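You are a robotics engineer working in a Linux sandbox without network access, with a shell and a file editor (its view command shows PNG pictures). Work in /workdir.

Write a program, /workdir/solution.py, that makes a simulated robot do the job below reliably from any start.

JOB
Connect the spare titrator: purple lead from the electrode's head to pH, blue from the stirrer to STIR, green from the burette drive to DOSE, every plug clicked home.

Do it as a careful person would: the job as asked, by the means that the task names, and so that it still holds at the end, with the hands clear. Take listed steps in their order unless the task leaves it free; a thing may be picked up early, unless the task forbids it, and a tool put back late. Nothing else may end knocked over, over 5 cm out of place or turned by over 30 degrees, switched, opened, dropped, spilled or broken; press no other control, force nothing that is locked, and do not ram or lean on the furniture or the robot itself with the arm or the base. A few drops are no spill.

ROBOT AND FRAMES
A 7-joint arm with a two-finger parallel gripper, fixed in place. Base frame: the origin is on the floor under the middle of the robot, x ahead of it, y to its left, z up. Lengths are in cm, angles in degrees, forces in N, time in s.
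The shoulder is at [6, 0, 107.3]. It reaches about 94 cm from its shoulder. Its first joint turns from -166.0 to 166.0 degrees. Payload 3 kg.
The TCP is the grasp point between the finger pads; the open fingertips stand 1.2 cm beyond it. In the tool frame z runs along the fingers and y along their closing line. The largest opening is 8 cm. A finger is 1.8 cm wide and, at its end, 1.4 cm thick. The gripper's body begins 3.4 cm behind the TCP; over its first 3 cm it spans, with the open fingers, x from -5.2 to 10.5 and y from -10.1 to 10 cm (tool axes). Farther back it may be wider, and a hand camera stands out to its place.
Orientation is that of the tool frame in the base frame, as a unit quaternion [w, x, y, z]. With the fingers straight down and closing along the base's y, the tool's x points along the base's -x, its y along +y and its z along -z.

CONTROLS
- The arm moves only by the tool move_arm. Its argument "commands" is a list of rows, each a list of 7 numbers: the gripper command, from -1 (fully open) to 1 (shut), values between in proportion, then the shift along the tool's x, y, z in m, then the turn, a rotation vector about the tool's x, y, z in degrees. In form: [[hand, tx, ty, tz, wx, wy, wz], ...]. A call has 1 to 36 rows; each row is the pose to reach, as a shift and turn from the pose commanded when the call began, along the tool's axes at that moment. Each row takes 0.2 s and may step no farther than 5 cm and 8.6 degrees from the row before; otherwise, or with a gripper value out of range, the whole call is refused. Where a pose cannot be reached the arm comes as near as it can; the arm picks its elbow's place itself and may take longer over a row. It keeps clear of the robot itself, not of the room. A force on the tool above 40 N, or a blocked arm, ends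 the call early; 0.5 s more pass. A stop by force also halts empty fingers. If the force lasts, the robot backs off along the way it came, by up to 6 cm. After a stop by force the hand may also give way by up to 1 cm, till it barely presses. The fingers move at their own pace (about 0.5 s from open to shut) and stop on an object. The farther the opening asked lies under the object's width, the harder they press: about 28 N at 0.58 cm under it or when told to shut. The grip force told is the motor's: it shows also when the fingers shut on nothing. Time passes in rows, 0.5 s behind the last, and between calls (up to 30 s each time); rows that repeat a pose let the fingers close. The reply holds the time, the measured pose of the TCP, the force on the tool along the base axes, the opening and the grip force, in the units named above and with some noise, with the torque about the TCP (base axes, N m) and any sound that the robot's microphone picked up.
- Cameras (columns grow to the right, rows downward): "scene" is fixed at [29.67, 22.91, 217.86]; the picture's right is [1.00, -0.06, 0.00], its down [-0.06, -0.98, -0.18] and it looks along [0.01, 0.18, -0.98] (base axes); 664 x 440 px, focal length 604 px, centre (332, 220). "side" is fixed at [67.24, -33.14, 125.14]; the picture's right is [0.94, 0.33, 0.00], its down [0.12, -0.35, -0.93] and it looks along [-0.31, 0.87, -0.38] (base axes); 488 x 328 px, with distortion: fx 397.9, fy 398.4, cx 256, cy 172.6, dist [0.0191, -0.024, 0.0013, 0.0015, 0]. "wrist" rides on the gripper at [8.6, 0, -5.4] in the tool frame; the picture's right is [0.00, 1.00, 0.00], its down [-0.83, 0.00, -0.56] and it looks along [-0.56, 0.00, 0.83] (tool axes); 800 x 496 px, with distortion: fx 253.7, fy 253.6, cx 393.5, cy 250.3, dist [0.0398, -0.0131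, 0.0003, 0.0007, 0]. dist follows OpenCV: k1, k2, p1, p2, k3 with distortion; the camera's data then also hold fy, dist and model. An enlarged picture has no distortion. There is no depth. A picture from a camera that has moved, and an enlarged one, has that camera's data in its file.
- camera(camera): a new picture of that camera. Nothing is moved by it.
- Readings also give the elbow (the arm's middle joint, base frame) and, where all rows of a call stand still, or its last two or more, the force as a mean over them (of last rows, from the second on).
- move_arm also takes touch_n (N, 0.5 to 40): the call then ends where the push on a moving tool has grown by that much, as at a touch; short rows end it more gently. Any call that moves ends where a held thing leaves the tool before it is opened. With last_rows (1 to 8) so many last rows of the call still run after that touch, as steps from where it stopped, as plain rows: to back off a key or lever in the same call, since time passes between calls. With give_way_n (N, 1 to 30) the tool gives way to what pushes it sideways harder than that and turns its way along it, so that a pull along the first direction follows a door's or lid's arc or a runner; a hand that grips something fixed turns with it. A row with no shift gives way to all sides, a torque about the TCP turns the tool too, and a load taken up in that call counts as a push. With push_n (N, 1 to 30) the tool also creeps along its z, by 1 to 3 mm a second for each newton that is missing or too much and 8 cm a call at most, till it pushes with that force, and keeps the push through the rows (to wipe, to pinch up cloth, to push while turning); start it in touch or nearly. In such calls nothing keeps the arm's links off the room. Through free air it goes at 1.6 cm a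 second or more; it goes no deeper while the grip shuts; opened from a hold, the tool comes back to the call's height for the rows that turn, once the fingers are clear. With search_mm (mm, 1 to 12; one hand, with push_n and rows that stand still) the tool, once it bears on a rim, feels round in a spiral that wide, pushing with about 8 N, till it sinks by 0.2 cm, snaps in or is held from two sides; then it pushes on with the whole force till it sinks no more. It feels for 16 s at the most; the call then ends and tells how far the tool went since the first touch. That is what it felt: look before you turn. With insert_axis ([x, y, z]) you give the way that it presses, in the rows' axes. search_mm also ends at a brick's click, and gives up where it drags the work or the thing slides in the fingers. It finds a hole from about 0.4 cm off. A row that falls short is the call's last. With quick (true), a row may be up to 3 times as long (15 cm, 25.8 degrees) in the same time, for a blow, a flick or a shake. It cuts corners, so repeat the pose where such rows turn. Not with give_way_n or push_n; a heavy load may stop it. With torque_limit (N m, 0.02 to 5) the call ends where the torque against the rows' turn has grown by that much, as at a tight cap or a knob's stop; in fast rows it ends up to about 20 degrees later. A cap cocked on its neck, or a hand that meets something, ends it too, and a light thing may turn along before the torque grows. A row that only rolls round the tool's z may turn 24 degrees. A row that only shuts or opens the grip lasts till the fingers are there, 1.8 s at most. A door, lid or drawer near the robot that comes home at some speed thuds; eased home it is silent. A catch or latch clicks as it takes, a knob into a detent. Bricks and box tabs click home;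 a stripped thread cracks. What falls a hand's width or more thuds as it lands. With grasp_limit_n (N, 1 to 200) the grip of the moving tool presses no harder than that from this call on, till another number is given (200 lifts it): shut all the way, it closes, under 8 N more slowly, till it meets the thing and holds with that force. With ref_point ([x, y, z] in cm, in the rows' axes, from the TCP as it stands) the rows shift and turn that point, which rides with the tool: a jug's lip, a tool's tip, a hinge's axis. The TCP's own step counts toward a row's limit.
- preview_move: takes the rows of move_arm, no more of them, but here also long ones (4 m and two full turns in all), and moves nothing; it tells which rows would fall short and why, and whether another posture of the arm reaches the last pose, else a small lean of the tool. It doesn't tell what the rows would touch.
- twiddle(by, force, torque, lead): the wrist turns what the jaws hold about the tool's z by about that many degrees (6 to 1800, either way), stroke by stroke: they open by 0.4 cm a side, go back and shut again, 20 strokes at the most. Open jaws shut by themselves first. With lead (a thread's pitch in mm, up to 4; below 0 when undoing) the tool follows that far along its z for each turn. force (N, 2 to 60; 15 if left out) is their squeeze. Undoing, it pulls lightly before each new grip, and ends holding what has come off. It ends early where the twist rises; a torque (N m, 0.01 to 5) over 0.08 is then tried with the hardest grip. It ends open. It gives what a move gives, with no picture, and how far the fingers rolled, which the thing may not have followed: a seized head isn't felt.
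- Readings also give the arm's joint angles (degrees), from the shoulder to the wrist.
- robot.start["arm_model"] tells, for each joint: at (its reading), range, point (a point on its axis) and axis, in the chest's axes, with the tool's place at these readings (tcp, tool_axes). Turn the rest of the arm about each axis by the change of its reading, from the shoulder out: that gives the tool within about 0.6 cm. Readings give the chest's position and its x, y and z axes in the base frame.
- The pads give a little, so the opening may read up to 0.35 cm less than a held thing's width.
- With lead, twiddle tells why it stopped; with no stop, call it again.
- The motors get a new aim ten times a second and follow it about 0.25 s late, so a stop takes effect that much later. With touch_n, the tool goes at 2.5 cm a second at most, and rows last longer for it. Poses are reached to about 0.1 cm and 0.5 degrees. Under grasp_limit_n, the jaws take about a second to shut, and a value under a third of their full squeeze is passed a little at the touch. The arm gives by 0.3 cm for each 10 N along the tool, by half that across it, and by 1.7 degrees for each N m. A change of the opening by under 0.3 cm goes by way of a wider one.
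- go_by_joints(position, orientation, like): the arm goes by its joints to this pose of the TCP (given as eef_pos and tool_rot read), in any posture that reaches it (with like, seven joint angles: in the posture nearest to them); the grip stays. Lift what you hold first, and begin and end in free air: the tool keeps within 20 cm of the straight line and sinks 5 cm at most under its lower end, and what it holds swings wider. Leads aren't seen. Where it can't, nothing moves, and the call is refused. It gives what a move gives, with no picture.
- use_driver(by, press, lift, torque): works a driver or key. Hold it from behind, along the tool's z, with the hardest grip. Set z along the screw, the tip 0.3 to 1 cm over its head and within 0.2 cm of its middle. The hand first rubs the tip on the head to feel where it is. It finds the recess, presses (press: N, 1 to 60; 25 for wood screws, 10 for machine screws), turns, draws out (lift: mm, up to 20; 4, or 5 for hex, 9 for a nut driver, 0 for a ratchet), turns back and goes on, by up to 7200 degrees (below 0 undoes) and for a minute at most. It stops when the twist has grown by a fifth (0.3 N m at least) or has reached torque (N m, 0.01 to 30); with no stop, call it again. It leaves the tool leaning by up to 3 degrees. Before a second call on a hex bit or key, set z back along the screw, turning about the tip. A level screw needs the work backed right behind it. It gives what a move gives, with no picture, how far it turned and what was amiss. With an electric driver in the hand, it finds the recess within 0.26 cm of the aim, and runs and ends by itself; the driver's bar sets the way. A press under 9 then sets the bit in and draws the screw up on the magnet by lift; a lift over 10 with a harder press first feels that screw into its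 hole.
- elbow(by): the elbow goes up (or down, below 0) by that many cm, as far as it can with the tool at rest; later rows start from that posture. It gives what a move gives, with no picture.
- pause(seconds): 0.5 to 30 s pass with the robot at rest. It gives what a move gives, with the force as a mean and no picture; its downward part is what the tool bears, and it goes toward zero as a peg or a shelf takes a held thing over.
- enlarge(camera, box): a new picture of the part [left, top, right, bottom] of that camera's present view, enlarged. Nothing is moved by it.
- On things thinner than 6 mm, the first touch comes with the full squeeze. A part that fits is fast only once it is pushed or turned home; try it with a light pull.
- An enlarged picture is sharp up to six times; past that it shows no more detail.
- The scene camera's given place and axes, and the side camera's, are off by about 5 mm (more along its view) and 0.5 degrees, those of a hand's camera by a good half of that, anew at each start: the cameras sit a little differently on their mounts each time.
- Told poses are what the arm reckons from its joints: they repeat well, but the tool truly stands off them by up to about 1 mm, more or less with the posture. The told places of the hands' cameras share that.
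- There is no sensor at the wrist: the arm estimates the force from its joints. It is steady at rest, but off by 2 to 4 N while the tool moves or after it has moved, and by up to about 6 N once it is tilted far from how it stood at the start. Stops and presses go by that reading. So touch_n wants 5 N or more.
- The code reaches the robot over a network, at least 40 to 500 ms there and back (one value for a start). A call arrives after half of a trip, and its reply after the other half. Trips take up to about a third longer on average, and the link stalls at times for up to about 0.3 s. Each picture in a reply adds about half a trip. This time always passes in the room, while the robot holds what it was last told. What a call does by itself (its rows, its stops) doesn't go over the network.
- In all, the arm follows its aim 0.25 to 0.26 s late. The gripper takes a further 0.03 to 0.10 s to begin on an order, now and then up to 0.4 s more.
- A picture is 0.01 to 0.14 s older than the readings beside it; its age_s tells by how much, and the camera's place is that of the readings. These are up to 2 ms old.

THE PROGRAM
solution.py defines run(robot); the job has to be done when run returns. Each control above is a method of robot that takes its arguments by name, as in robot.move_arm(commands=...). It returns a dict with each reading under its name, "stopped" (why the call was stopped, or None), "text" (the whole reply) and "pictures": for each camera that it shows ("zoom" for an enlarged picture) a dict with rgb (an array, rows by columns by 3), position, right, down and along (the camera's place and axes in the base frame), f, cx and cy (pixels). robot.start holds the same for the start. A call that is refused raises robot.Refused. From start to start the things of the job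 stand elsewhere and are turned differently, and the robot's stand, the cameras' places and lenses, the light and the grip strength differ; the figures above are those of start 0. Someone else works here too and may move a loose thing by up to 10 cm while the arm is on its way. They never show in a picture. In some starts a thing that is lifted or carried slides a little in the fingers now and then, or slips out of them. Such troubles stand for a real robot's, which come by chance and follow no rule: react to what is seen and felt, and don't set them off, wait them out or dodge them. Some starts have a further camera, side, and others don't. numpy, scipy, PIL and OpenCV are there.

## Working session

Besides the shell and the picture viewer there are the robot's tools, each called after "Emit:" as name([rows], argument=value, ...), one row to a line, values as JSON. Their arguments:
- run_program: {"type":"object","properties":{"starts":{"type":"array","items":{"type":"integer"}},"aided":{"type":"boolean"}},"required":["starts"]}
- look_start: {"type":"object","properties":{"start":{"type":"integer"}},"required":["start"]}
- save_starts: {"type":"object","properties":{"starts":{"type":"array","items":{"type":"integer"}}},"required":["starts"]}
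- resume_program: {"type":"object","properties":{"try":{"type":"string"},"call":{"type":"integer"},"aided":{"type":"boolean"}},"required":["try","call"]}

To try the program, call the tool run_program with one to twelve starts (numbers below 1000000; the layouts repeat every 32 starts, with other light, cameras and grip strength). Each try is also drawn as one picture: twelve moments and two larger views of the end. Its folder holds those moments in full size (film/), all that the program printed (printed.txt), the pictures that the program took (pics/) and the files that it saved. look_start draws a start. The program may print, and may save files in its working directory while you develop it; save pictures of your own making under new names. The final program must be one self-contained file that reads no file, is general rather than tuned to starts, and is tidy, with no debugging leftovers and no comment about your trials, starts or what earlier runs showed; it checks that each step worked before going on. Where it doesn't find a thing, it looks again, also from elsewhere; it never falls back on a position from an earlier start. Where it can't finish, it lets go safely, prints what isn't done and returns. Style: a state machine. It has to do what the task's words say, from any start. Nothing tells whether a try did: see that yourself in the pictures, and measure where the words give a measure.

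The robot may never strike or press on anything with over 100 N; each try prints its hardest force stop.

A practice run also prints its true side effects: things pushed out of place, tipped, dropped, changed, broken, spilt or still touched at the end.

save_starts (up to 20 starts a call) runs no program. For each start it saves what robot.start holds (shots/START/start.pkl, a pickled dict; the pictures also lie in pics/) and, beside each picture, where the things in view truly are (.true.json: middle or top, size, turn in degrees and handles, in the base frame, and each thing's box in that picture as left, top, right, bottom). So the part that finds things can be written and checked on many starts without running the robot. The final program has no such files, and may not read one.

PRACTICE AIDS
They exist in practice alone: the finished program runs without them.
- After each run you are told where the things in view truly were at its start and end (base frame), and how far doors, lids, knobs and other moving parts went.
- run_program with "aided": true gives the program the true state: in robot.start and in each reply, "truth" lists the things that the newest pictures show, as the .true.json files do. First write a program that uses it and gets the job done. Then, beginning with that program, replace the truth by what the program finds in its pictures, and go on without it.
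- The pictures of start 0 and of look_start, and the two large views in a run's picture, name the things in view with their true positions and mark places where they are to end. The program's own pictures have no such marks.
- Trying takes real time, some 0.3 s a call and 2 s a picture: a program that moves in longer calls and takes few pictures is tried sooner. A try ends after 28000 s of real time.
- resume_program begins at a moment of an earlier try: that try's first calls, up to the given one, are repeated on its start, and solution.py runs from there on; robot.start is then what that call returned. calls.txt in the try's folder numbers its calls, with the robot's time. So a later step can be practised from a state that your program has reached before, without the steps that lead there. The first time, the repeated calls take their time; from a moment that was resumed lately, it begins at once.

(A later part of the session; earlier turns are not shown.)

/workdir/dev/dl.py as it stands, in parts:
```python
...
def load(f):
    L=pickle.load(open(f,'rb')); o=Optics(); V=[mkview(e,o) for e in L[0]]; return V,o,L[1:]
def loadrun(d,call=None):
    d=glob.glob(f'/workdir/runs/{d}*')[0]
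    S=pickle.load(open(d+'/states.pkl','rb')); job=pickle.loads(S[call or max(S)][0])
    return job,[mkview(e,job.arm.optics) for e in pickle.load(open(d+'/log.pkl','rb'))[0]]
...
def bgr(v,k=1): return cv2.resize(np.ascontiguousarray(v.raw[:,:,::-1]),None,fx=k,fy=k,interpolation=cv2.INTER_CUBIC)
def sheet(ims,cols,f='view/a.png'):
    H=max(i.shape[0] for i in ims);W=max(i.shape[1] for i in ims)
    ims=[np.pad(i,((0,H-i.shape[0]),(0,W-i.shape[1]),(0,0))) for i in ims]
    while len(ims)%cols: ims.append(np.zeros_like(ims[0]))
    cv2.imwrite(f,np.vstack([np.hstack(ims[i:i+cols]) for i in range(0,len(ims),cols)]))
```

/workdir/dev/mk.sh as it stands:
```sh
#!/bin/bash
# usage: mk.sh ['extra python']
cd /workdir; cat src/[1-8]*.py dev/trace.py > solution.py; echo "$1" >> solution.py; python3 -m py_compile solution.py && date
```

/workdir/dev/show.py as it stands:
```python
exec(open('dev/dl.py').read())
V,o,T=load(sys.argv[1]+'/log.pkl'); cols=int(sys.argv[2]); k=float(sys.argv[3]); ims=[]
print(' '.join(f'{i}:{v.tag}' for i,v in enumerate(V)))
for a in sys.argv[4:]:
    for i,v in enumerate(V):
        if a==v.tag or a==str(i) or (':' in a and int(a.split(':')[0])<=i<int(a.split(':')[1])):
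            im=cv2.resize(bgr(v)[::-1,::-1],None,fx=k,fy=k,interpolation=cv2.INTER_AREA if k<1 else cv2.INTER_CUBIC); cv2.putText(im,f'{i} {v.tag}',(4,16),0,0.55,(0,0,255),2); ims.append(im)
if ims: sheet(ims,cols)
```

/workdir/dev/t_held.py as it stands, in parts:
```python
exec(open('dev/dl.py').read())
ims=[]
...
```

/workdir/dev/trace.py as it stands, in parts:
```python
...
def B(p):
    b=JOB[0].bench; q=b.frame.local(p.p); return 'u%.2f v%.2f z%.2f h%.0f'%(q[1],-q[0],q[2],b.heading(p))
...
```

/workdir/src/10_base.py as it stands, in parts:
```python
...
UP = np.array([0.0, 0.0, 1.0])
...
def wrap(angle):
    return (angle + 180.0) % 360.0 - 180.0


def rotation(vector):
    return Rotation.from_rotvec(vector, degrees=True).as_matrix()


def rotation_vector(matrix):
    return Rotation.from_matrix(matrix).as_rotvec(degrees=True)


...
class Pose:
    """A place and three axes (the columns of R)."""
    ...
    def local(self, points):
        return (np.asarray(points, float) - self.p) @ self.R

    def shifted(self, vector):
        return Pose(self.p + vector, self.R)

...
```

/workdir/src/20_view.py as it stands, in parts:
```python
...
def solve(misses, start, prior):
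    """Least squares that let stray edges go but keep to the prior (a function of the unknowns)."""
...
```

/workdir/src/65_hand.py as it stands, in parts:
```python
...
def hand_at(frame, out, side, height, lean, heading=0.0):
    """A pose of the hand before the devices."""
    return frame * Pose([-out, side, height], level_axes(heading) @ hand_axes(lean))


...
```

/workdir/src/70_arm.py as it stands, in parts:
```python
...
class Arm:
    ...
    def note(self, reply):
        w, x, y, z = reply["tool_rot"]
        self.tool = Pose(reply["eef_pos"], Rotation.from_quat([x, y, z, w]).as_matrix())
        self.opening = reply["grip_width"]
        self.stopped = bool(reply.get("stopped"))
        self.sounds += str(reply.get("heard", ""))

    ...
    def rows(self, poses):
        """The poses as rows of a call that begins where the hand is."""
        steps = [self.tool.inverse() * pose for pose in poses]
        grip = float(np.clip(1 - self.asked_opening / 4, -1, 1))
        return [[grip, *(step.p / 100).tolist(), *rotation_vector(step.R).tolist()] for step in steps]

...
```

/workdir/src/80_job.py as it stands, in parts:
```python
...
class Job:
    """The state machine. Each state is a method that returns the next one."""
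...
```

View /workdir/view/a.png

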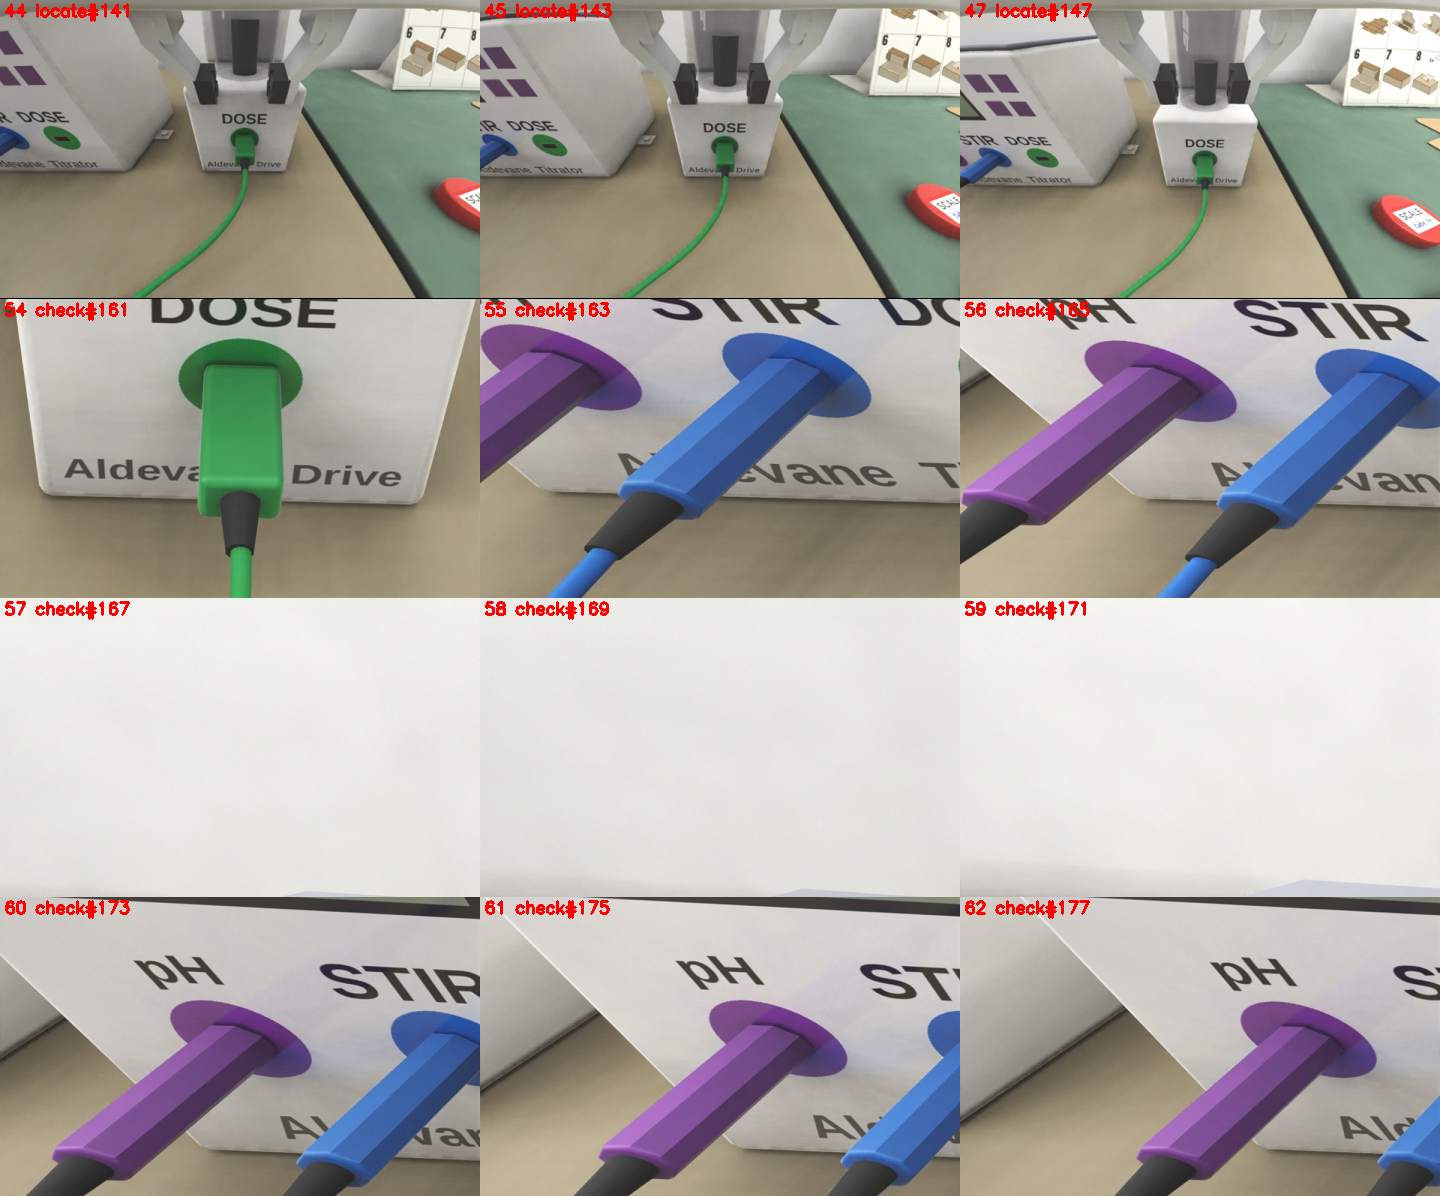

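```bash
cd /workdir && sed -n '157,215p' runs/019_start8/trace.txt | cut -c1-150; python3 dev/show.py runs/019_start11 2 0.9 locate#17 locate#23 locate#42 locate#44 >/dev/null;  sed -n '1,50p' runs/019_start11/trace.txt | cut -c1-150
```

```text
     fit_seated_plug blue [-0.01, 0.02, -0.02] [-15.6, 0.1, -1.0]
choose @120 the stirrer 
locate @120 the burette drive 
   #121 t180 move 6 u14.00 v10.07 z26.99 h-0 F [1, 1, -1] w 2.77 [122, -27, -57, 144, -28, 55, 40]   
grasp @122 the burette drive u-26.09 v18.28 z0.65 h-99
   #123 t185 move 15 u-25.20 v18.22 z19.63 h-99 F [0, 1, -2] w 3.85 [74, -25, -68, 152, -42, 44, 93]   
     fit_lying_plug u-26.01 v18.24 z0.64 h-99 dip 0.2 seen 1.00
   #125 t186 move 4 u-23.44 v17.74 z4.34 h-99 F [0, 5, -2] w 3.85 [76, 32, -55, 157, -17, -1, 99]   
     fit_lying_plug u-25.99 v18.23 z0.67 h-98 dip 0.7 seen 0.76
   #127 t188 move 1 u-23.39 v17.91 z3.16 h-98 F [-1, 3, -1] w 3.85 [73, 34, -52, 156, -18, -3, 98]   
   #128 t189 move 3 u-23.30 v17.82 z1.84 h-98 F [-2, 2, -4] w 3.85 [71, 36, -49, 155, -17, -6, 99]   
   #129 t190 move 2 u-23.39 v17.93 z1.85 h-98 F [0, 2, -3] w 1.62 [71, 36, -49, 156, -17, -6, 99]   
carry @129 the burette drive 
   #130 t194 move 14 u-22.38 v5.56 z10.36 h-0 F [-2, 2, -1] w 1.58 [29, 28, -27, 130, -96, -28, 64]   
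aim @130 the burette drive 
     fit_held_plug [-0.01, -0.06, -0.02] [-0.0, -12.2, -0.3]
     refit_socket [0.04, -0.01, 0.01] [0.0, 0.0, 0.0]
   #133 t196 move 4 u-22.44 v3.55 z6.70 h0 F [-2, 2, 0] w 1.58 [35, 40, -28, 108, -130, -33, 107]   
insert @133 the burette drive 
   #134 t197 move 3 u-22.48 v3.00 z6.69 h0 F [-3, 4, 0] w 1.58 [34, 41, -27, 106, -132, -33, 109]   
   #135 t200 move 13 u-22.51 v2.23 z6.72 h0 F [3, 2, -6] w 1.58 [29, 40, -20, 104, -139, -32, 116] snap stopped in row 13: the force on the tool chang
release @135 the burette drive 
   #136 t202 move 2 u-22.50 v2.22 z6.74 h0 F [-3, 5, -3] w 3.17 [29, 40, -20, 104, -139, -32, 116]   
   #137 t203 move 2 u-22.46 v2.58 z9.26 h0 F [1, 4, 0] w 3.17 [31, 37, -22, 105, -140, -33, 117]   
choose @137 the burette drive 
check @137 the burette drive 
   #138 t204 move 8 u-22.34 v2.78 z10.43 h0 F [-1, 1, -2] w 3.17 [32, 36, -23, 106, -141, -33, 117]   
     refit_socket [0.05, -0.02, -0.02] [0.0, 0.0, 0.0]
     fit_seated_plug green [0.01, -0.02, -0.02] [0.3, 1.6, 0.0]
choose @139 the burette drive 
locate @139 DOSE 
   #140 t205 move 7 u-22.26 v2.86 z11.41 h0 F [1, 2, -2] w 3.17 [33, 34, -24, 107, -141, -33, 117]   
   #142 t207 move 7 u-22.23 v2.98 z12.35 h0 F [0, 1, -1] w 3.17 [33, 32, -24, 108, -141, -33, 117]   
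   #144 t208 move 6 u-22.21 v3.13 z13.16 h0 F [-1, 3, -1] w 3.17 [34, 31, -25, 109, -141, -33, 117]   
   #146 t209 move 11 u-22.14 v3.22 z14.25 h0 F [-2, 1, -2] w 3.17 [34, 29, -25, 110, -142, -33, 118]   
   #148 t211 move 15 u-22.10 v3.38 z15.20 h0 F [0, 3, 1] w 3.17 [34, 28, -26, 111, -142, -33, 117]   
locate @149 DOSE 
   #150 t212 move 6 u-22.04 v3.55 z16.09 h0 F [-1, 2, -1] w 3.17 [36, 26, -26, 111, -143, -33, 118]   
   #152 t213 move 6 u-22.00 v3.66 z16.93 h0 F [1, 3, 0] w 3.17 [36, 25, -27, 112, -143, -33, 118]   
   #154 t215 move 6 u-21.97 v3.77 z17.98 h0 F [0, 2, -1] w 3.17 [36, 24, -27, 112, -143, -33, 118]   
   #156 t216 move 10 u-21.88 v3.91 z18.78 h0 F [-1, 3, 0] w 3.17 [37, 22, -28, 113, -143, -33, 118]   
   #158 t218 move 14 u-21.86 v3.96 z19.44 h-0 F [0, 4, -1] w 3.17 [38, 21, -28, 114, -144, -33, 119]   
locate @159 DOSE 
choose @159 DOSE 
inspect @159 DOSE 
choose @159 DOSE 
check @159 DOSE 
   #160 t219 move 5 u-21.84 v4.14 z20.36 h-0 F [-1, 3, -2] w 3.17 [38, 20, -29, 114, -144, -33, 119]   
     refit_socket [0.03, -0.03, -0.04] [0.0, 0.0, 0.0]
     fit_seated_plug green [-0.03, -0.01, -0.04] [0.3, 2.8, 0.1]
choose @161 the burette drive 
check @161 the burette drive 
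   #162 t220 move 5 u-21.84 v4.18 z20.90 h-0 F [-1, 4, -1] w 3.17 [39, 19, -30, 114, -145, -33, 120]   
     refit_socket [0.03, 0.08, -0.05] [0.0, 0.0, 0.0]
     fit_seated_plug blue [-0.02, 0.0, 0.01] [4.0, -0.4, 0.8]
choose @163 STIR 
check @163 STIR 
   #164 t221 move 5 u-21.82 v4.33 z21.71 h-0 F [0, 3, -2] w 3.17 [39, 18, -30, 115, -146, -33, 120]   
     refit_socket [-0.01, -0.0, 0.02] [0.0, 0.0, 0.0]
search @0  
survey @2  
choose @15  
locate @15 pH 
   #16 t19 move 7 u0.40 v10.08 z27.00 h-0 F [0, 1, 1] w 8.01 [31, -16, -29, 143, -10, 50, 9]   
     plan_rake plug u-29.63 v6.43 z0.65 h-94 -> op 6.0 u-24.73 v4.55 z1.49 h0 => u-24.85 v10.42 z1.49 h15
rake @17 pH u-29.63 v6.43 z0.65 h-94
     plan_rake plug u-29.63 v6.43 z0.65 h-94 -> op 6.0 u-24.73 v4.55 z1.49 h0 => u-24.85 v10.42 z1.49 h15
   #18 t23 move 10 u-24.89 v4.59 z3.58 h-0 F [2, 0, -1] w 5.99 [10, 36, -31, 126, 105, 24, -112]   
   #19 t24 move 5 u-24.73 v4.59 z1.50 h0 F [1, 0, -1] w 5.99 [9, 40, -30, 124, 108, 25, -115]   
   #20 t27 move 5 u-24.91 v10.31 z1.48 h15 F [1, 0, 0] w 5.99 [7, 35, -33, 133, 104, 33, -131]   
   #21 t28 move 2 u-24.87 v10.33 z6.47 h15 F [1, 0, -3] w 5.99 [10, 26, -36, 136, 95, 30, -124]   
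locate @21 pH 
   #22 t30 move 8 u-14.11 v10.00 z27.08 h-0 F [1, 0, 2] w 5.99 [4, -11, -20, 140, -5, 51, -13]   
grasp @23 pH u-29.71 v11.11 z0.65 h-85
   #24 t34 move 13 u-28.71 v11.15 z19.65 h-84 F [2, 1, 1] w 3.5 [-8, 4, -24, 136, -4, 37, 56]   
     fit_lying_plug u-29.74 v11.10 z0.66 h-85 dip -0.1 seen 0.96
   #26 t36 move 4 u-27.18 v11.30 z4.31 h-85 F [1, 2, 2] w 3.5 [21, 37, -48, 141, -33, -1, 100]   
     fit_lying_plug u-29.75 v11.10 z0.65 h-84 dip -0.6 seen 0.86
   #28 t37 move 1 u-27.19 v11.45 z3.16 h-84 F [1, 2, 0] w 3.5 [22, 41, -49, 141, -33, -2, 102]   
   #29 t39 move 3 u-27.09 v11.26 z1.69 h-84 F [0, 0, 0] w 3.5 [21, 43, -47, 140, -28, -4, 99]   
   #30 t40 move 2 u-27.10 v11.25 z1.69 h-84 F [1, 1, 0] w 1.29 [21, 43, -46, 140, -28, -4, 98]   
carry @30 pH 
   #31 t44 move 14 u5.16 v5.83 z10.27 h0 F [1, -1, -2] w 1.26 [56, 30, -58, 148, -53, -27, 64]   
aim @31 pH 
     fit_held_plug [-0.06, -0.01, 0.16] [-0.0, -3.6, -0.4]
     refit_socket [-0.07, -0.02, -0.07] [0.0, 0.0, 0.0]
   #34 t46 move 5 u4.84 v4.03 z5.73 h0 F [0, 0, -1] w 1.26 [48, 39, -48, 144, -42, -31, 58]   
insert @34 pH 
   #35 t47 move 4 u4.93 v3.34 z5.75 h0 F [-2, 0, -1] w 1.26 [46, 39, -47, 143, -43, -30, 58]   
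   #36 t51 move 13 u4.96 v2.62 z5.83 h1 F [-4, 2, 2] w 1.26 [44, 38, -45, 141, -45, -28, 59] snap stopped in row 13: the force on the tool changed by 
release @36 pH 
   #37 t52 move 2 u4.88 v2.59 z5.73 h0 F [0, 0, -1] w 2.77 [45, 39, -45, 141, -44, -29, 58]   
   #38 t53 move 2 u4.86 v3.12 z11.16 h0 F [0, 0, -2] w 2.77 [45, 25, -47, 145, -49, -20, 57]   
choose @38 pH 
check @38 pH 
   #39 t55 move 7 u-3.97 v3.92 z27.10 h0 F [1, 1, 0] w 2.77 [27, -4, -30, 132, -2, 52, -2]   
     refit_socket [0.01, -0.01, -0.04] [0.0, 0.0, 0.0]
     fit_seated_plug purple [-0.08, -0.02, 0.0] [-4.0, 0.2, 1.8]
choose @40 pH 
locate @40 the electrode's head 
   #41 t56 move 2 u-3.98 v10.04 z27.03 h0 F [1, 0, 1] w 2.77 [25, -16, -28, 143, -10, 50, 4]   
     plan_rake plug u24.48 v4.85 z0.64 h121 -> NONE
   #43 t58 move 2 u-9.00 v10.00 z26.94 h-0 F [1, 1, 1] w 2.77 [22, -14, -32, 142, -10, 51, -2]   
     plan_rake plug u24.41 v4.81 z0.65 h120 -> NONE
   #45 t60 move 4 u9.08 v10.05 z26.98 h-0 F [0, 0, 1] w 2.77 [30, -12, -17, 141, -5, 51, 17]   
     plan_rake plug u24.45 v4.85 z0.65 h122 -> NONE
   #47 t63 move 8 u-25.93 v9.91 z26.95 h0 F [0, 1, 1] w 2.77 [12, -4, -41, 131, -3, 51, -27]   
     plan_rake plug u24.64 v4.80 z0.66 h122 -> NONE
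   #49 t67 move 12 u27.78 v9.88 z27.04 h0 F [1, -1, 2] w 2.77 [38, 1, -5, 127, 0, 52, 33]   
```

View /workdir/view/a.png

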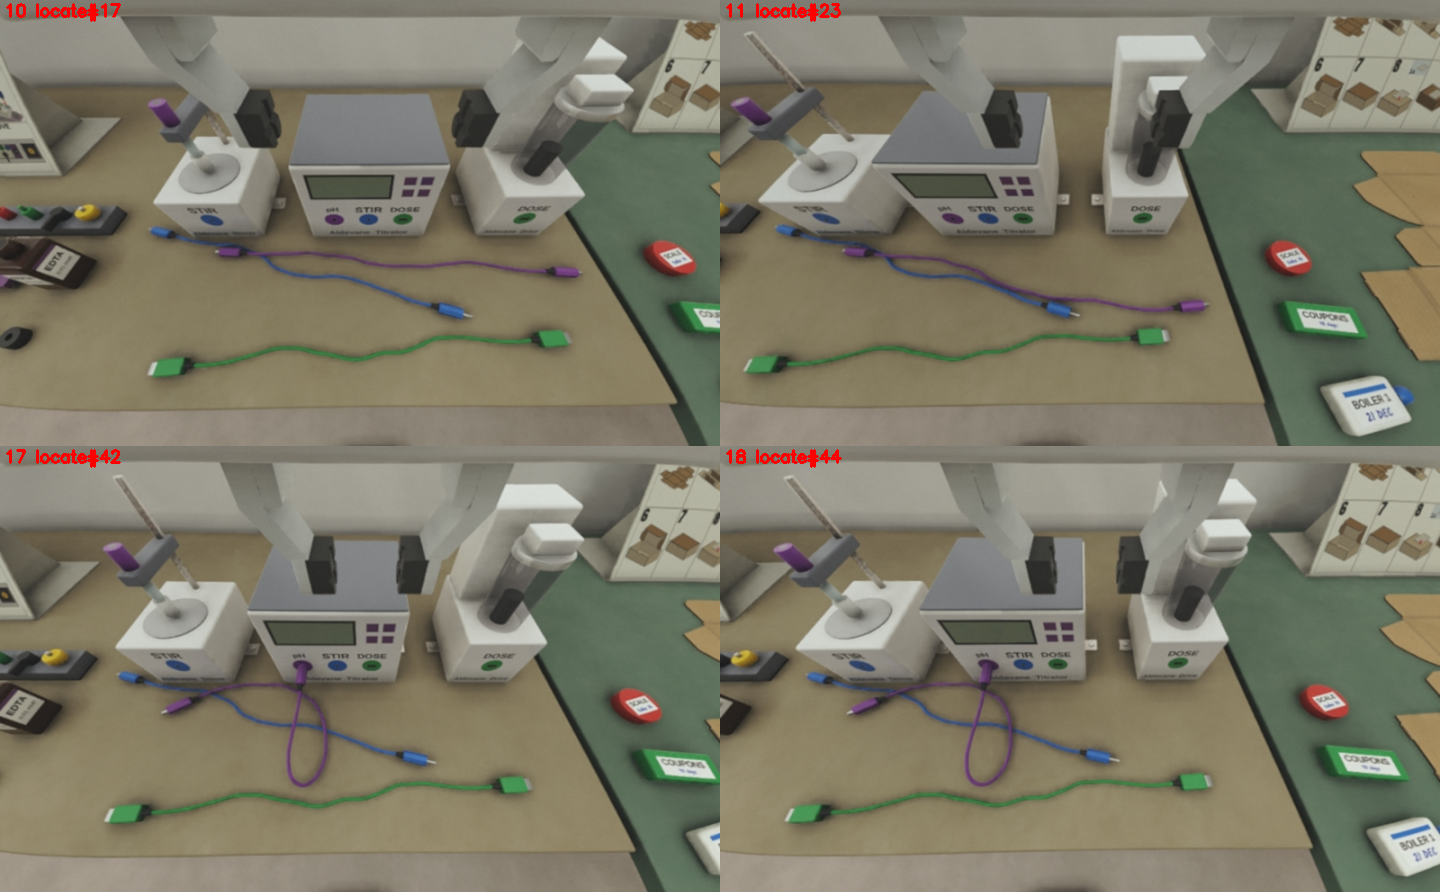

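```bash
cd /workdir && grep -A42 '^locate @129' runs/019_start0/trace.txt | cut -c1-130; grep -A9 '^locate @35' runs/019_start9/trace.txt | cut -c1-130; cat > /tmp/t.py <<'E'
exec(open('dev/dl.py').read())
ims=[]
for r,tags in (('019_start0',['locate#131','grasp#133','grasp#135','locate#142','grasp#146','locate#157']),('019_start9',['locate#37','locate#43']),('019_start8',['locate#70'])):
    V,o,_=load(f'runs/{r}/log.pkl')
    for v in V:
        if v.tag in tags:
            im=cv2.resize(bgr(v)[::-1,::-1],None,fx=.6,fy=.6,interpolation=cv2.INTER_AREA); cv2.putText(im,r[4:]+' '+v.tag,(4,16),0,0.55,(0,0,255),2); ims.append(im)
sheet(ims,3)
E
python3 /tmp/t.py
```

```text
locate @129 DOSE 
   #130 t226 move 6 u-13.99 v9.94 z26.92 h-0 F [1, 0, 0] w 3.2 [-9, 10, 52, 120, -10, 54, 4]   
grasp @131 DOSE u15.32 v19.59 z0.65 h94
   #132 t230 move 13 u14.44 v19.59 z19.67 h94 F [2, -1, 0] w 3.9 [5, 17, 67, 132, -17, 41, -56]   
     fit_lying_plug u15.29 v19.57 z0.65 h93 dip 0.1 seen 1.00
   #134 t233 move 4 u12.59 v19.39 z4.40 h93 F [1, 0, 0] w 3.9 [7, 47, 50, 136, -26, 11, -66]   
     fit_lying_plug u15.28 v19.57 z0.68 h93 dip -0.7 seen 0.81
   #136 t235 move 1 u12.63 v19.46 z3.02 h93 F [1, -1, 1] w 3.9 [8, 49, 48, 135, -26, 10, -66]   
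   #137 t236 move 3 u12.71 v19.44 z1.83 h93 F [0, -1, 0] w 3.9 [10, 51, 46, 134, -27, 9, -67]   
   #138 t237 move 2 u12.43 v19.29 z2.37 h93 F [2, -1, 6] w 1.86 [8, 50, 47, 134, -27, 10, -67]  stopped in row 1: the force on the
   #139 t239 move 2 u12.39 v19.33 z2.37 h93 F [2, 0, 1] w 3.17 [8, 50, 47, 134, -27, 10, -67]   
   #140 t240 move 1 u12.77 v19.51 z6.64 h92 F [1, -1, -1] w 3.17 [4, 46, 54, 137, -25, 13, -65]   
rake @140 DOSE u15.32 v19.59 z0.65 h94
     plan_rake plug u15.32 v19.59 z0.65 h94 -> NONE
locate @140 DOSE 
   #141 t244 move 16 u12.69 v9.96 z27.06 h0 F [1, 0, 0] w 3.17 [20, 20, 52, 110, -19, 58, 35]   
grasp @142 DOSE u15.26 v20.39 z0.65 h100
   #143 t250 move 15 u14.21 v20.15 z19.74 h101 F [2, -2, -1] w 3.87 [-3, 24, 76, 132, -28, 44, -54]   
     fit_lying_plug u15.28 v20.40 z0.65 h101 dip -0.1 seen 0.98
   #145 t253 move 4 u12.79 v19.94 z4.22 h100 F [2, -1, 1] w 3.87 [2, 53, 54, 133, -36, 19, -66]   
     fit_lying_plug u15.28 v20.40 z0.66 h101 dip -0.4 seen 0.83
   #147 t254 move 1 u12.68 v20.00 z3.17 h100 F [2, 0, 0] w 3.87 [3, 54, 53, 132, -37, 19, -66]   
   #148 t256 move 3 u12.69 v19.85 z1.82 h100 F [1, 0, 1] w 3.87 [5, 55, 50, 131, -38, 17, -66]   
   #149 t257 move 2 u12.68 v19.79 z1.90 h101 F [1, 0, 1] w 2.11 [5, 55, 50, 131, -38, 17, -66]  stopped in row 1: the force on the
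   #150 t259 move 2 u12.67 v19.78 z1.89 h101 F [1, -1, 1] w 3.2 [5, 55, 50, 131, -38, 17, -66]   
   #151 t260 move 2 u12.76 v20.05 z6.74 h100 F [0, -1, 0] w 3.2 [-2, 51, 58, 134, -35, 22, -66]   
rake @151 DOSE u15.26 v20.39 z0.65 h100
     plan_rake plug u15.26 v20.39 z0.65 h100 -> NONE
locate @151 DOSE 
   #152 t264 move 18 u12.69 v9.96 z27.06 h-0 F [2, 0, 0] w 3.2 [18, 21, 53, 110, -20, 58, 36]   
grasp @153 DOSE u15.38 v20.27 z0.65 h100
   #154 t269 move 15 u14.39 v20.17 z19.63 h100 F [1, 0, 0] w 3.9 [-4, 27, 77, 132, -31, 45, -51]   
     fit_lying_plug u15.37 v20.32 z0.65 h100 dip -0.0 seen 0.94
   #156 t272 move 4 u12.85 v19.86 z4.32 h100 F [1, 0, 1] w 3.9 [1, 55, 55, 133, -40, 20, -62]   
     fit_lying_plug u15.37 v20.31 z0.66 h100 dip 0.2 seen 0.81
   #158 t274 move 1 u12.75 v19.93 z3.09 h100 F [1, 0, 1] w 3.9 [2, 55, 53, 132, -41, 19, -62]   
   #159 t275 move 3 u12.80 v19.76 z1.85 h100 F [2, -1, 2] w 3.9 [4, 57, 51, 131, -42, 18, -63]   
   #160 t276 move 2 u12.77 v19.73 z1.99 h100 F [0, -2, 4] w 1.6 [3, 57, 51, 131, -42, 18, -63]   
carry @160 DOSE 
   #161 t281 move 16 u-4.97 v5.73 z10.56 h-0 F [-1, 0, -1] w 1.6 [59, 28, -6, 132, 11, -10, -2]   
aim @161 DOSE 
     fit_held_plug [0.53, -0.0, -0.05] [0.0, -1.8, 0.4]
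     refit_socket [-0.0, -0.03, 0.02] [0.0, 0.0, 0.0]
locate @35 the electrode's head 
   #36 t52 move 2 u-4.02 v10.06 z26.93 h0 F [1, 0, 0] w 2.77 [22, 6, 25, 121, -4, 53, 4]   
     plan_rake plug u31.45 v5.78 z0.65 h97 -> op 0.0 u23.56 v3.35 z1.49 h0 => u23.56 v13.24 z1.49 h0
rake @37 the electrode's head u31.45 v5.78 z0.65 h97
     plan_rake plug u31.45 v5.78 z0.65 h97 -> op 0.0 u23.56 v3.35 z1.49 h0 => u23.56 v13.24 z1.49 h0
   #38 t57 move 12 u23.62 v3.30 z3.53 h-0 F [2, 1, 0] w 0.0 [64, 46, 2, 103, -60, 12, 78]   
   #39 t59 move 5 u23.51 v3.29 z1.48 h-0 F [0, 0, 2] w 1.4 [66, 48, 0, 101, -61, 11, 80]  stopped in row 5: the force on the tool 
   #40 t61 move 8 u23.53 v13.26 z1.52 h-0 F [2, 0, 1] w 0.0 [82, 40, -14, 116, -79, 3, 107]   
   #41 t62 move 2 u23.47 v13.30 z6.56 h-0 F [1, 0, 0] w 0.0 [77, 32, -8, 121, -70, 7, 95]   
locate @41 the electrode's head 
```

View /workdir/view/a.png

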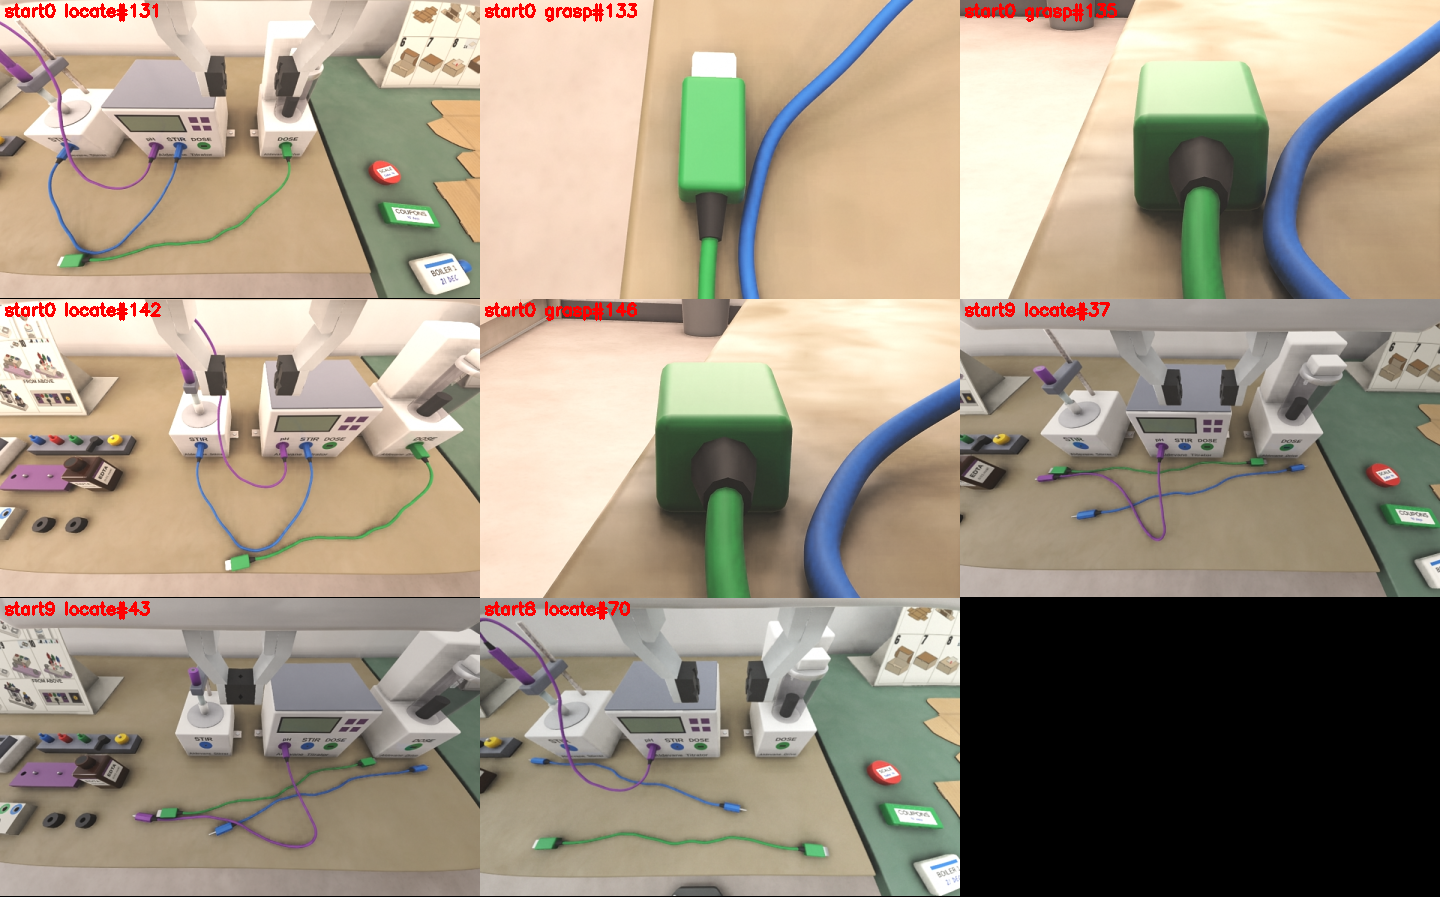

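```bash
cd /workdir && cat > dev/kin.py <<'E'
exec(open('dev/dl.py').read())
def model(start):
    s=pickle.load(open(f'shots/{start}/start.pkl','rb')); return s
s=model(8); m=s['arm_model']
if __name__=='__main__' and len(sys.argv)>1:
    print(m); print([k for k in s]); print(s['chest position'],s['chest axes'])
E
python3 dev/kin.py x; cat dev/layouts.py | head -20
```

```text
{'at': [67.03, -4.83, 1.13, 112.58, 0.03, 72.25, 68.06], 'range': [[-164.0, 164.0], [-99.0, 99.0], [-164.0, 164.0], [6.0, 174.0], [-164.0, 164.0], [-33.0, 179.0], [-209.0, 119.0]], 'point': [[6.0, 0.0, 0.0], [6.0, 0.0, 0.0], [4.96, -2.45, 31.49], [8.02, 5.18, 32.18], [22.57, 41.46, 28.33], [22.57, 41.46, 28.33], [25.86, 49.62, 17.63]], 'axis': [[0.0, 0.0, 1.0], [-0.9207, 0.3903, 0.0], [-0.0329, -0.0775, 0.9964], [-0.9282, 0.3721, -0.0017], [0.3548, 0.8838, -0.3049], [-0.9282, 0.3722, -0.0012], [0.0011, -0.0004, -1.0]], 'slides': [False, False, False, False, False, False, False], 'tcp': [25.87, 49.62, 7.63], 'tool_axes': [[-1.0, -0.0015, -0.0011], [-0.0015, 1.0, -0.0004], [0.0011, -0.0004, -1.0]]}
['stopped', 'text', 'clock', 'eef_pos', 'tool_rot', 'ft_force', 'ft_torque', 'grip_width', 'grip_force', 'joint angles', 'elbow', 'chest position', 'chest axes', 'pictures', 'arm_model']
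[0.01, 0.02, 107.29] [[1.0, 0.0, 0.0], [0.0, 1.0, 0.0], [0.0, 0.0, 1.0]]
exec(open('dev/dl.py').read())
import json
B0=Pose([45.48,53.98,74],level_axes(45))
ref={'white flask':([62.0,7.2,74.9],-37),'green case':([67.4,13.6,74.8],-51),'square titrant bottle':([11.2,79.8,78.4],-45),'tin':([73.4,19.7,74.8],-30),'head thumb nut':([4.5,74.5,74.8],-45)}
out={}
for s in range(32):
    T={}
    for f in glob.glob(f'shots/{s}/pics/*.true.json'):
        for t in json.load(open(f))['things']: T[(t['name'],tuple(t['centre']))]=t
    B=None
    for (n,c),t in sorted(T.items(),key=lambda k:k[0][0],reverse=True):
        if n in ref and n!='head thumb nut':
            h=45+t['yaw']-ref[n][1]; h=45*round(h/45); R=level_axes(h); B=Pose(np.array(c)-R@B0.local(ref[n][0]),R); break
    if B is None: print(s,'?'); continue
    out[s]=(B.p,B.heading)
    print(s,B.p[:2].round(0),round(B.heading),' | '.join(f"{k[0][0]} {B.local(k[1])[1]:5.1f} {-B.local(k[1])[0]:4.1f} {wrap(2*(t['yaw']-B.heading))/2:3.0f}" for k,t in sorted(T.items(),key=lambda k:(-ord(k[0][0][1]),-B.local(k[0][1])[1])) if 'plug' in k[0]))
pickle.dump(out,open('dev/bench.pkl','wb'))
```

```bash
cd /workdir && python3 dev/layouts.py | cut -c1-125; cat >> dev/kin.py <<'E'
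AT=np.array(m['at']); RANGE=np.array(m['range']); PT=np.array(m['point']); AX=np.array(m['axis']); CH=np.array(s['chest position'])
T0=Pose(m['tcp'],np.array(m['tool_axes']).T)
def fk(q,full=False):
    T=Pose(CH); J=[]
    for p,a,d in zip(PT,AX,q-AT):
        J.append((T(p),T.R@a)); R=rotation(a*d); T=T*Pose(p-R@p,R)
    T=T*T0
    return (T,J) if full else T
def jac(q):
    T,J=fk(q,True); return T,np.array([np.concatenate([np.cross(a,T.p-p)*np.pi/180,a*0.3]) for p,a in J]).T
def ik(goal,q,n=60):
    q=np.array(q,float)
    for i in range(n):
        T,J=jac(q); e=np.concatenate([goal.p-T.p,0.3*rotation_vector(goal.R@T.R.T)])
        if np.linalg.norm(e)<0.01: return q
        d=J.T@np.linalg.solve(J@J.T+1e-4*np.eye(6),e); q+=d*min(1,20/abs(d).max())
    return None
def manifold(goal,q,step=6,n=150):
    out=[]; last=None
    for i in range(n):
        q=ik(goal,q)
        if q is None: break
        out.append(q.copy()); nv=np.linalg.svd(jac(q)[1])[2][-1]
        if last is not None and nv@last<0: nv=-nv
        last=nv; q=q+step*nv
    return np.array(out)
E
cat > /tmp/t.py <<'E'
exec(open('dev/kin.py').read())
job,V=loadrun('019_start8'); b=job.bench
g=hand_at(b.frame,2.6,-22.5,6.7,38)
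q=np.array([29,40,-20,104,-139,-32,116.]); T=fk(q); print(b.frame.local(T.p), np.degrees(np.arccos(-T.R[2,2])))
for lean in (26,38):
  g=hand_at(b.frame,2.6,-22.5,6.5,lean)
  for q0 in ([29,40,-20,104,-139,-32,116.],[29,40,-20,104,41,32,-64.]):
    M=manifold(g,np.array(q0),step=14,n=60); print(lean,q0)
    for q in M[::3]:
        q=wrap(q); q[6]=wrap(q[6]+45)-45; print('   ',q.round().astype(int),'ok' if np.all((q>=RANGE[:,0])&(q<=RANGE[:,1])) else '', 'elbow z %.0f'%fk(q,True)[1][3][0][2])
E
python3 /tmp/t.py | head -44
```

```text
0 [45. 54.] 45 p  29.2 13.1   1 | p -18.8  4.2  10 | g  18.2 14.7   5 | g -26.4 10.4   5 | b  31.0  7.9   2 | b -14.1  9.5  -
1 ?
2 ?
3 ?
4 ?
5 ?
6 ?
7 ?
8 [42. 36.] 45 p  24.7  9.0  -4 | p -24.1 11.9  -4 | g  19.9 14.8  -4 | g -24.8 18.1  -4 | b  33.3  0.7  -4 | b -12.0  4.1  -
9 ?
10 ?
11 [60.  1.] 0 p  20.9  3.0  -3 | p -28.0  6.4  -4 | g  22.8 17.5   3 | g -22.1 15.0   3 | b  32.8 -0.7 -16 | b -10.8 11.8 -1
12 ?
13 ?
14 ?
15 [42. 43.] 45 p  19.2  3.2  -4 | p -29.6  6.4  -4 | g  22.2 17.1  -2 | g -22.7 18.6  -2 | b  30.2 13.1   3 | b -15.1 10.4  
16 [65.  1.] 0 p  23.3  6.4   9 | p -25.4  6.7  -3 | g  23.2 16.8   0 | g -21.7 16.6   0 | b  33.2  4.5  11 | b -12.0  4.3  -
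17 ?
18 ?
19 ?
20 ?
21 ?
22 [38. 54.] 45 p  21.1  4.4 -14 | p -27.8  8.0  -1 | g  21.6 17.8   3 | g -23.2 15.5   3 | b  32.4 11.7  15 | b -11.3 -0.0  
23 ?
24 [42. 57.] 45 p  30.6  7.4  -2 | p -18.3  8.7  -2 | g  16.5 17.4   7 | g -28.1 12.2   7 | b  34.2 12.1   0 | b -11.2 12.3  
25 [28. 50.] 45 p  31.3  8.1   2 | p -17.6  6.5   2 | g  18.2 13.9  -6 | g -26.5 18.3  -6 | b  33.0  2.0   0 | b -12.4  2.1  
26 ?
27 [70.  6.] 0 p  31.3  6.9   0 | p -17.7  6.5   0 | g  18.7 14.7  -1 | g -26.2 15.5   1 | b  29.2 19.4   8 | b -15.5 12.6   
28 ?
29 [35. 50.] 45 p  26.2 13.8  33 | p -20.7  7.7  10 | g  20.2 18.5   4 | g -24.6 15.2   4 | b  37.0 14.2   6 | b  -7.6 10.4  
30 [75. 11.] 0 p  19.5  6.6   5 | p -29.3  2.6   5 | g  20.4 16.7   2 | g -24.5 15.0   2 | b  27.5 13.0   5 | b -17.7  9.3   
31 ?
[ -2.53871842 -22.50045315   6.90052133] 14.19484843951173
26 [29, 40, -20, 104, -139, -32, 116.0]
    [  -3   34   10  118 -127  -14   89] ok elbow z 129
    [  -5   36   17  112 -155  -13  119] ok elbow z 128
    [  -8   37   26  111  177  -13 -212]  elbow z 128
    [ -11   37   34  113  149  -13 -182] ok elbow z 128
    [ -14   38   42  119  121  -14 -153] ok elbow z 129
    [ -23   41   52  125   94  -19 -129] ok elbow z 128
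    [ -37   62   70  124   82  -39 -131]  elbow z 119
    [ -43   90   83  122   71  -63 -141]  elbow z 106
    [ -42  117   97  118   57  -84 -155]  elbow z 94
    [ -33  140  116  115   41  -99 -172]  elbow z 86
    [ -14  152  142  113   27 -107 -187]  elbow z 82
    [  10  156  172  112   16 -110 -198]  elbow z 82
    [  34  155 -158  111    5 -112 -210]  elbow z 82
    [  56  148 -130  111   -9 -112 -224]  elbow z 83
    [  69  132 -106  113  -27 -107  116]  elbow z 88
    [ 73 109 -89 116 -46 -95  96]  elbow z 97
    [ 71  83 -76 120 -62 -77  80]  elbow z 109
    [ 60  58 -60 123 -75 -56  68]  elbow z 121
    [ 41  40 -38 125 -83 -36  60]  elbow z 127
    [ 15  33 -11 125 -91 -21  58] ok elbow z 129
26 [29, 40, -20, 104, 41, 32, -64.0]
    [  14   27   13  130   92    3 -112] ok elbow z 132
    [  42   27  -15  130   97   14 -110] ok elbow z 132
    [  68   34  -43  131  102   27 -106] ok elbow z 130
    [ 88  53 -64 133 109  47 -99] ok elbow z 124
    [100  79 -76 135 120  70 -89] ok elbow z 111
    [106 108 -80 138 135  91 -75]  elbow z 96
    [113 136 -79 141 154 106 -58]  elbow z 83
    [126 159 -67 142 175 112 -39]  elbow z 77
    [ 152  169  -42  142 -173  112  -29]  elbow z 75
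    [-178  172  -13  142 -168  111  -24]  elbow z 75
    [-149  172   16  142 -164  110  -21]  elbow z 75
    [-119  169   45  141 -159  108  -17]  elbow z 75
    [ -94  157   70  140 -148  103   -7]  elbow z 77
    [ -80  132   78  138 -131   87    8]  elbow z 85
    [ -72  103   76  135 -118   65   21]  elbow z 98
    [ -63   74   69  133 -107   41   31] ok elbow z 113
    [-48  50  54 131 -98  17  39] ok elbow z 124
    [-25  36  30 130 -89  -1  42] ok elbow z 129
    [-10  32  16 133 -69 -10  27] ok elbow z 130
    [-10  30  19 139 -39 -11  -1] ok elbow z 131
38 [29, 40, -20, 104, -139, -32, 116.0]
```

```bash
cd /workdir && cat > /tmp/x.py <<'E'
RESUME=('019_start8',137)
def check(self):
    a=self.arm; R=a.robot.r; b=self.bench
    def show(tag,r):
        a.note(r); print(tag,r['clock'],B(a.tool),'lean %.0f'%np.degrees(np.arccos(-a.tool.R[2,2])),np.round(r['joint angles']).astype(int).tolist(),np.round(r['elbow']).tolist(),(r['stopped'] or '')[:200]); return r
    goal=hand_at(b.frame,10,-22,27,0)
    print(R.preview_move(commands=a.rows([goal]))['text'][:700])
    print(R.preview_move(commands=a.rows([a.tool.shifted(b.frame.R@[-12,0,3]),goal]))['text'][:700])
    r=show('up',R.move_arm(commands=a.rows([a.tool.shifted(UP*z) for z in (2,4)]))); print([k for k in r]); print(r['text'][:500])
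    for by in (3,-4):
        try: r=show('elbow',R.elbow(by=by)); print(r['text'][:200])
        except R.Refused as e: print('refused',e)
    show('back',R.move_arm(commands=a.rows([a.tool.shifted(b.frame.R@[-z,0,0]) for z in (3,6,9,12)])))
    for i in range(3): show('up',R.move_arm(commands=a.rows([a.tool.shifted(UP*z) for z in (2,4,6)])))
    goal=hand_at(b.frame,14,-22,32,0); x,y,z,w=Rotation.from_matrix(goal.R).as_quat()
    r=show('joints',R.go_by_joints(position=goal.p.tolist(),orientation=[w,x,y,z],like=[10,-20,0,145,0,55,-35])); print(r['text'][:400])
Job.check=check
E
dev/mk.sh "$(cat /tmp/x.py)"
```

```text
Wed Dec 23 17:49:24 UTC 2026
```

Emit:
resume_program(try="019_start8", call=137, aided=true)

```text
start 8: the program ran to its end; ended at 216 s after 10 calls; force stops 1, the hardest at 40 N; side effects: none; picture: runs/020_start8/film.png
truly, at the start (base frame, cm): green lead middle [32.1, 23.1, 74.3]; green plug middle [17.3, 39.9, 74.6], turned 41.0 degrees; green plug middle [46.6, 5.9, 74.6], turned -139.0 degrees; blue lead middle [32.8, 42.2, 74.3]; blue plug middle [17.8, 59.3, 74.7], turned 41.0 degrees; blue plug middle [47.4, 24.9, 74.7], turned -139.0 degrees; purple lead middle [34.5, 29.3, 74.3]; purple plug middle [18.1, 47.4, 74.7], turned 41.0 degrees; purple plug middle [50.5, 10.8, 74.7], turned -139.0 degrees; square titrant bottle middle [7.6, 62.1, 78.4], turned -45.0 degrees; vent filter middle [13.4, 68.8, 76.8], turned -45.0 degrees
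truly, at the end (base frame, cm): green lead middle [37.1, 21.4, 75.5]; green plug middle [18.2, 33.0, 74.6], turned 49.0 degrees; green plug middle [56.7, 19.2, 79.0], turned -45.0 degrees; blue lead middle [25.5, 35.4, 76.5]; blue plug middle [25.1, 51.3, 79.0], turned -46.0 degrees; blue plug middle [41.0, 35.3, 79.0], turned -45.0 degrees; purple lead middle [30.1, 46.3, 86.2]; purple plug middle [29.9, 56.1, 94.5], turned 147.0 degrees; purple plug middle [37.3, 38.7, 78.9], turned -45.0 degrees; green case middle [63.9, -4.0, 74.8], turned -51.0 degrees; white flask middle [58.5, -10.5, 74.9], turned -37.0 degrees; tin middle [69.9, 2.0, 74.8], turned -30.0 degrees
truly, parts that move: mailer left inner wall turns from 90 (shut) to 0 (open) degrees: 0 at the start, 0 to 0 on the way, 0 at the end; mailer left wall top turns from 90 (shut) to 0 (open) degrees: 0 at the start, 0 to 0 on the way, 0 at the end; mailer left outer wall turns from 90 (shut) to 0 (open) degrees: 0 at the start, 0 to 0 on the way, 0 at the end; mailer left back ear turns from 90 (shut) to 0 (open) degrees: 0 at the start, 0 to 0 on the way, 0 at the end; mailer left front ear turns from 90 (shut) to 0 (open) degrees: -0 at the start, -0 to -0 on the way, -0 at the end
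rt by 12.2 cm and 12.0 degrees; another posture of the arm reaches the last pose)
up 204.5 u-22.33 v2.73 z10.21 h0 lean 15 [32, 36, -23, 106, -141, -33, 117] [28.0, 10.0, 128.0] 
['stopped', 'text', 'clock', 'eef_pos', 'tool_rot', 'ft_force', 'ft_torque', 'grip_width', 'grip_force', 'joint angles', 'elbow', 'out of reach, approached as far as the arm can', "joints allow a turn about the tool's z of", 'chest position', 'chest axes', 'stops so far', 'truth', 'pictures']
clock: 204.5
eef_pos: [55.77, 18.58, 84.22]
tool_rot: [0.122, -0.382, 0.915, 0.045]
ft_force: [-0.8, 0.8, -0.3]
ft_torque: [-0.06, 0.01, 0.06]
grip_width: 3.17
grip_force: 0.0
joint angles: [32.3, 35.7, -23.1, 106.1, -140.6, -33.0, 117.3]
elbow: [28.5, 10.41, 128.49]
out of reach, approached as far as the arm can: row 1 (row 1: joint 6, 7 at its end (1 is at the shoulder); short by 1.1 cm and 1.0 degrees)
joints allow a turn about the tool's z of: [0.0, -340.0]
chest position: [0.0, 0.02, 107.29
elbow 205.5 u-22.34 v2.73 z10.21 h0 lean 15 [32, 36, -23, 106, -141, -33, 117] [28.0, 10.0, 128.0] 
clock: 205.5
eef_pos: [55.78, 18.57, 84.22]
tool_rot: [0.122, -0.382, 0.915, 0.045]
ft_force: [-0.7, 1.4, -0.9]
ft_torque: [-0.15, 0.02, 0.01]
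grip_width: 3.17
grip_force: 0.1
joint angles: [32.3, 35.
elbow 206.4 u-22.35 v2.72 z10.21 h0 lean 15 [32, 36, -23, 106, -141, -33, 117] [28.0, 10.0, 128.0] 
clock: 206.4
eef_pos: [55.79, 18.57, 84.22]
tool_rot: [0.122, -0.382, 0.915, 0.045]
ft_force: [-0.2, 0.5, -0.7]
ft_torque: [-0.07, 0.09, 0.06]
grip_width: 3.17
grip_force: 0.1
joint angles: [32.3, 35.
back 207.9 u-22.23 v14.68 z10.21 h0 lean 15 [21, 21, -21, 132, -133, -24, 94] [24.0, 4.0, 134.0] 
up 209.3 u-22.32 v14.68 z16.18 h0 lean 15 [32, 15, -31, 129, -145, -31, 108] [21.0, 4.0, 136.0] 
up 210.4 u-22.34 v14.79 z18.96 h0 lean 16 [27, 11, -23, 128, -154, -32, 118] [19.0, 3.0, 137.0] 
up 211.2 u-22.33 v14.78 z19.38 h0 lean 16 [27, 10, -23, 127, -155, -33, 119] [19.0, 3.0, 137.0] 
joints 216.0 u-21.97 v14.02 z32.00 h-0 lean 0 [12, -20, 3, 141, 1, 58, -31] [3.0, -0.0, 140.0] 
clock: 216.0
eef_pos: [47.54, 10.84, 106.01]
tool_rot: [0.0, -0.382, 0.924, 0.001]
ft_force: [-2.4, -0.9, -1.2]
ft_torque: [0.18, -0.27, -0.01]
grip_width: 3.17
grip_force: 0.0
joint angles: [11.9, -19.8, 2.6, 141.4, 1.1, 58.3, -31.2]
elbow: [3.12, -0.2, 139.81]
chest position: [0.01, 0.02, 107.29]
chest axes: [[1.0, 0.0, 0.0], [0.0, 1.0, 0.0], [0.0, 0.0, 1.0]]
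stops so far: 1, the hardest at 40 N
 che
cpu 0 plugged [1, 1, 1, 1, 1, 0]
```

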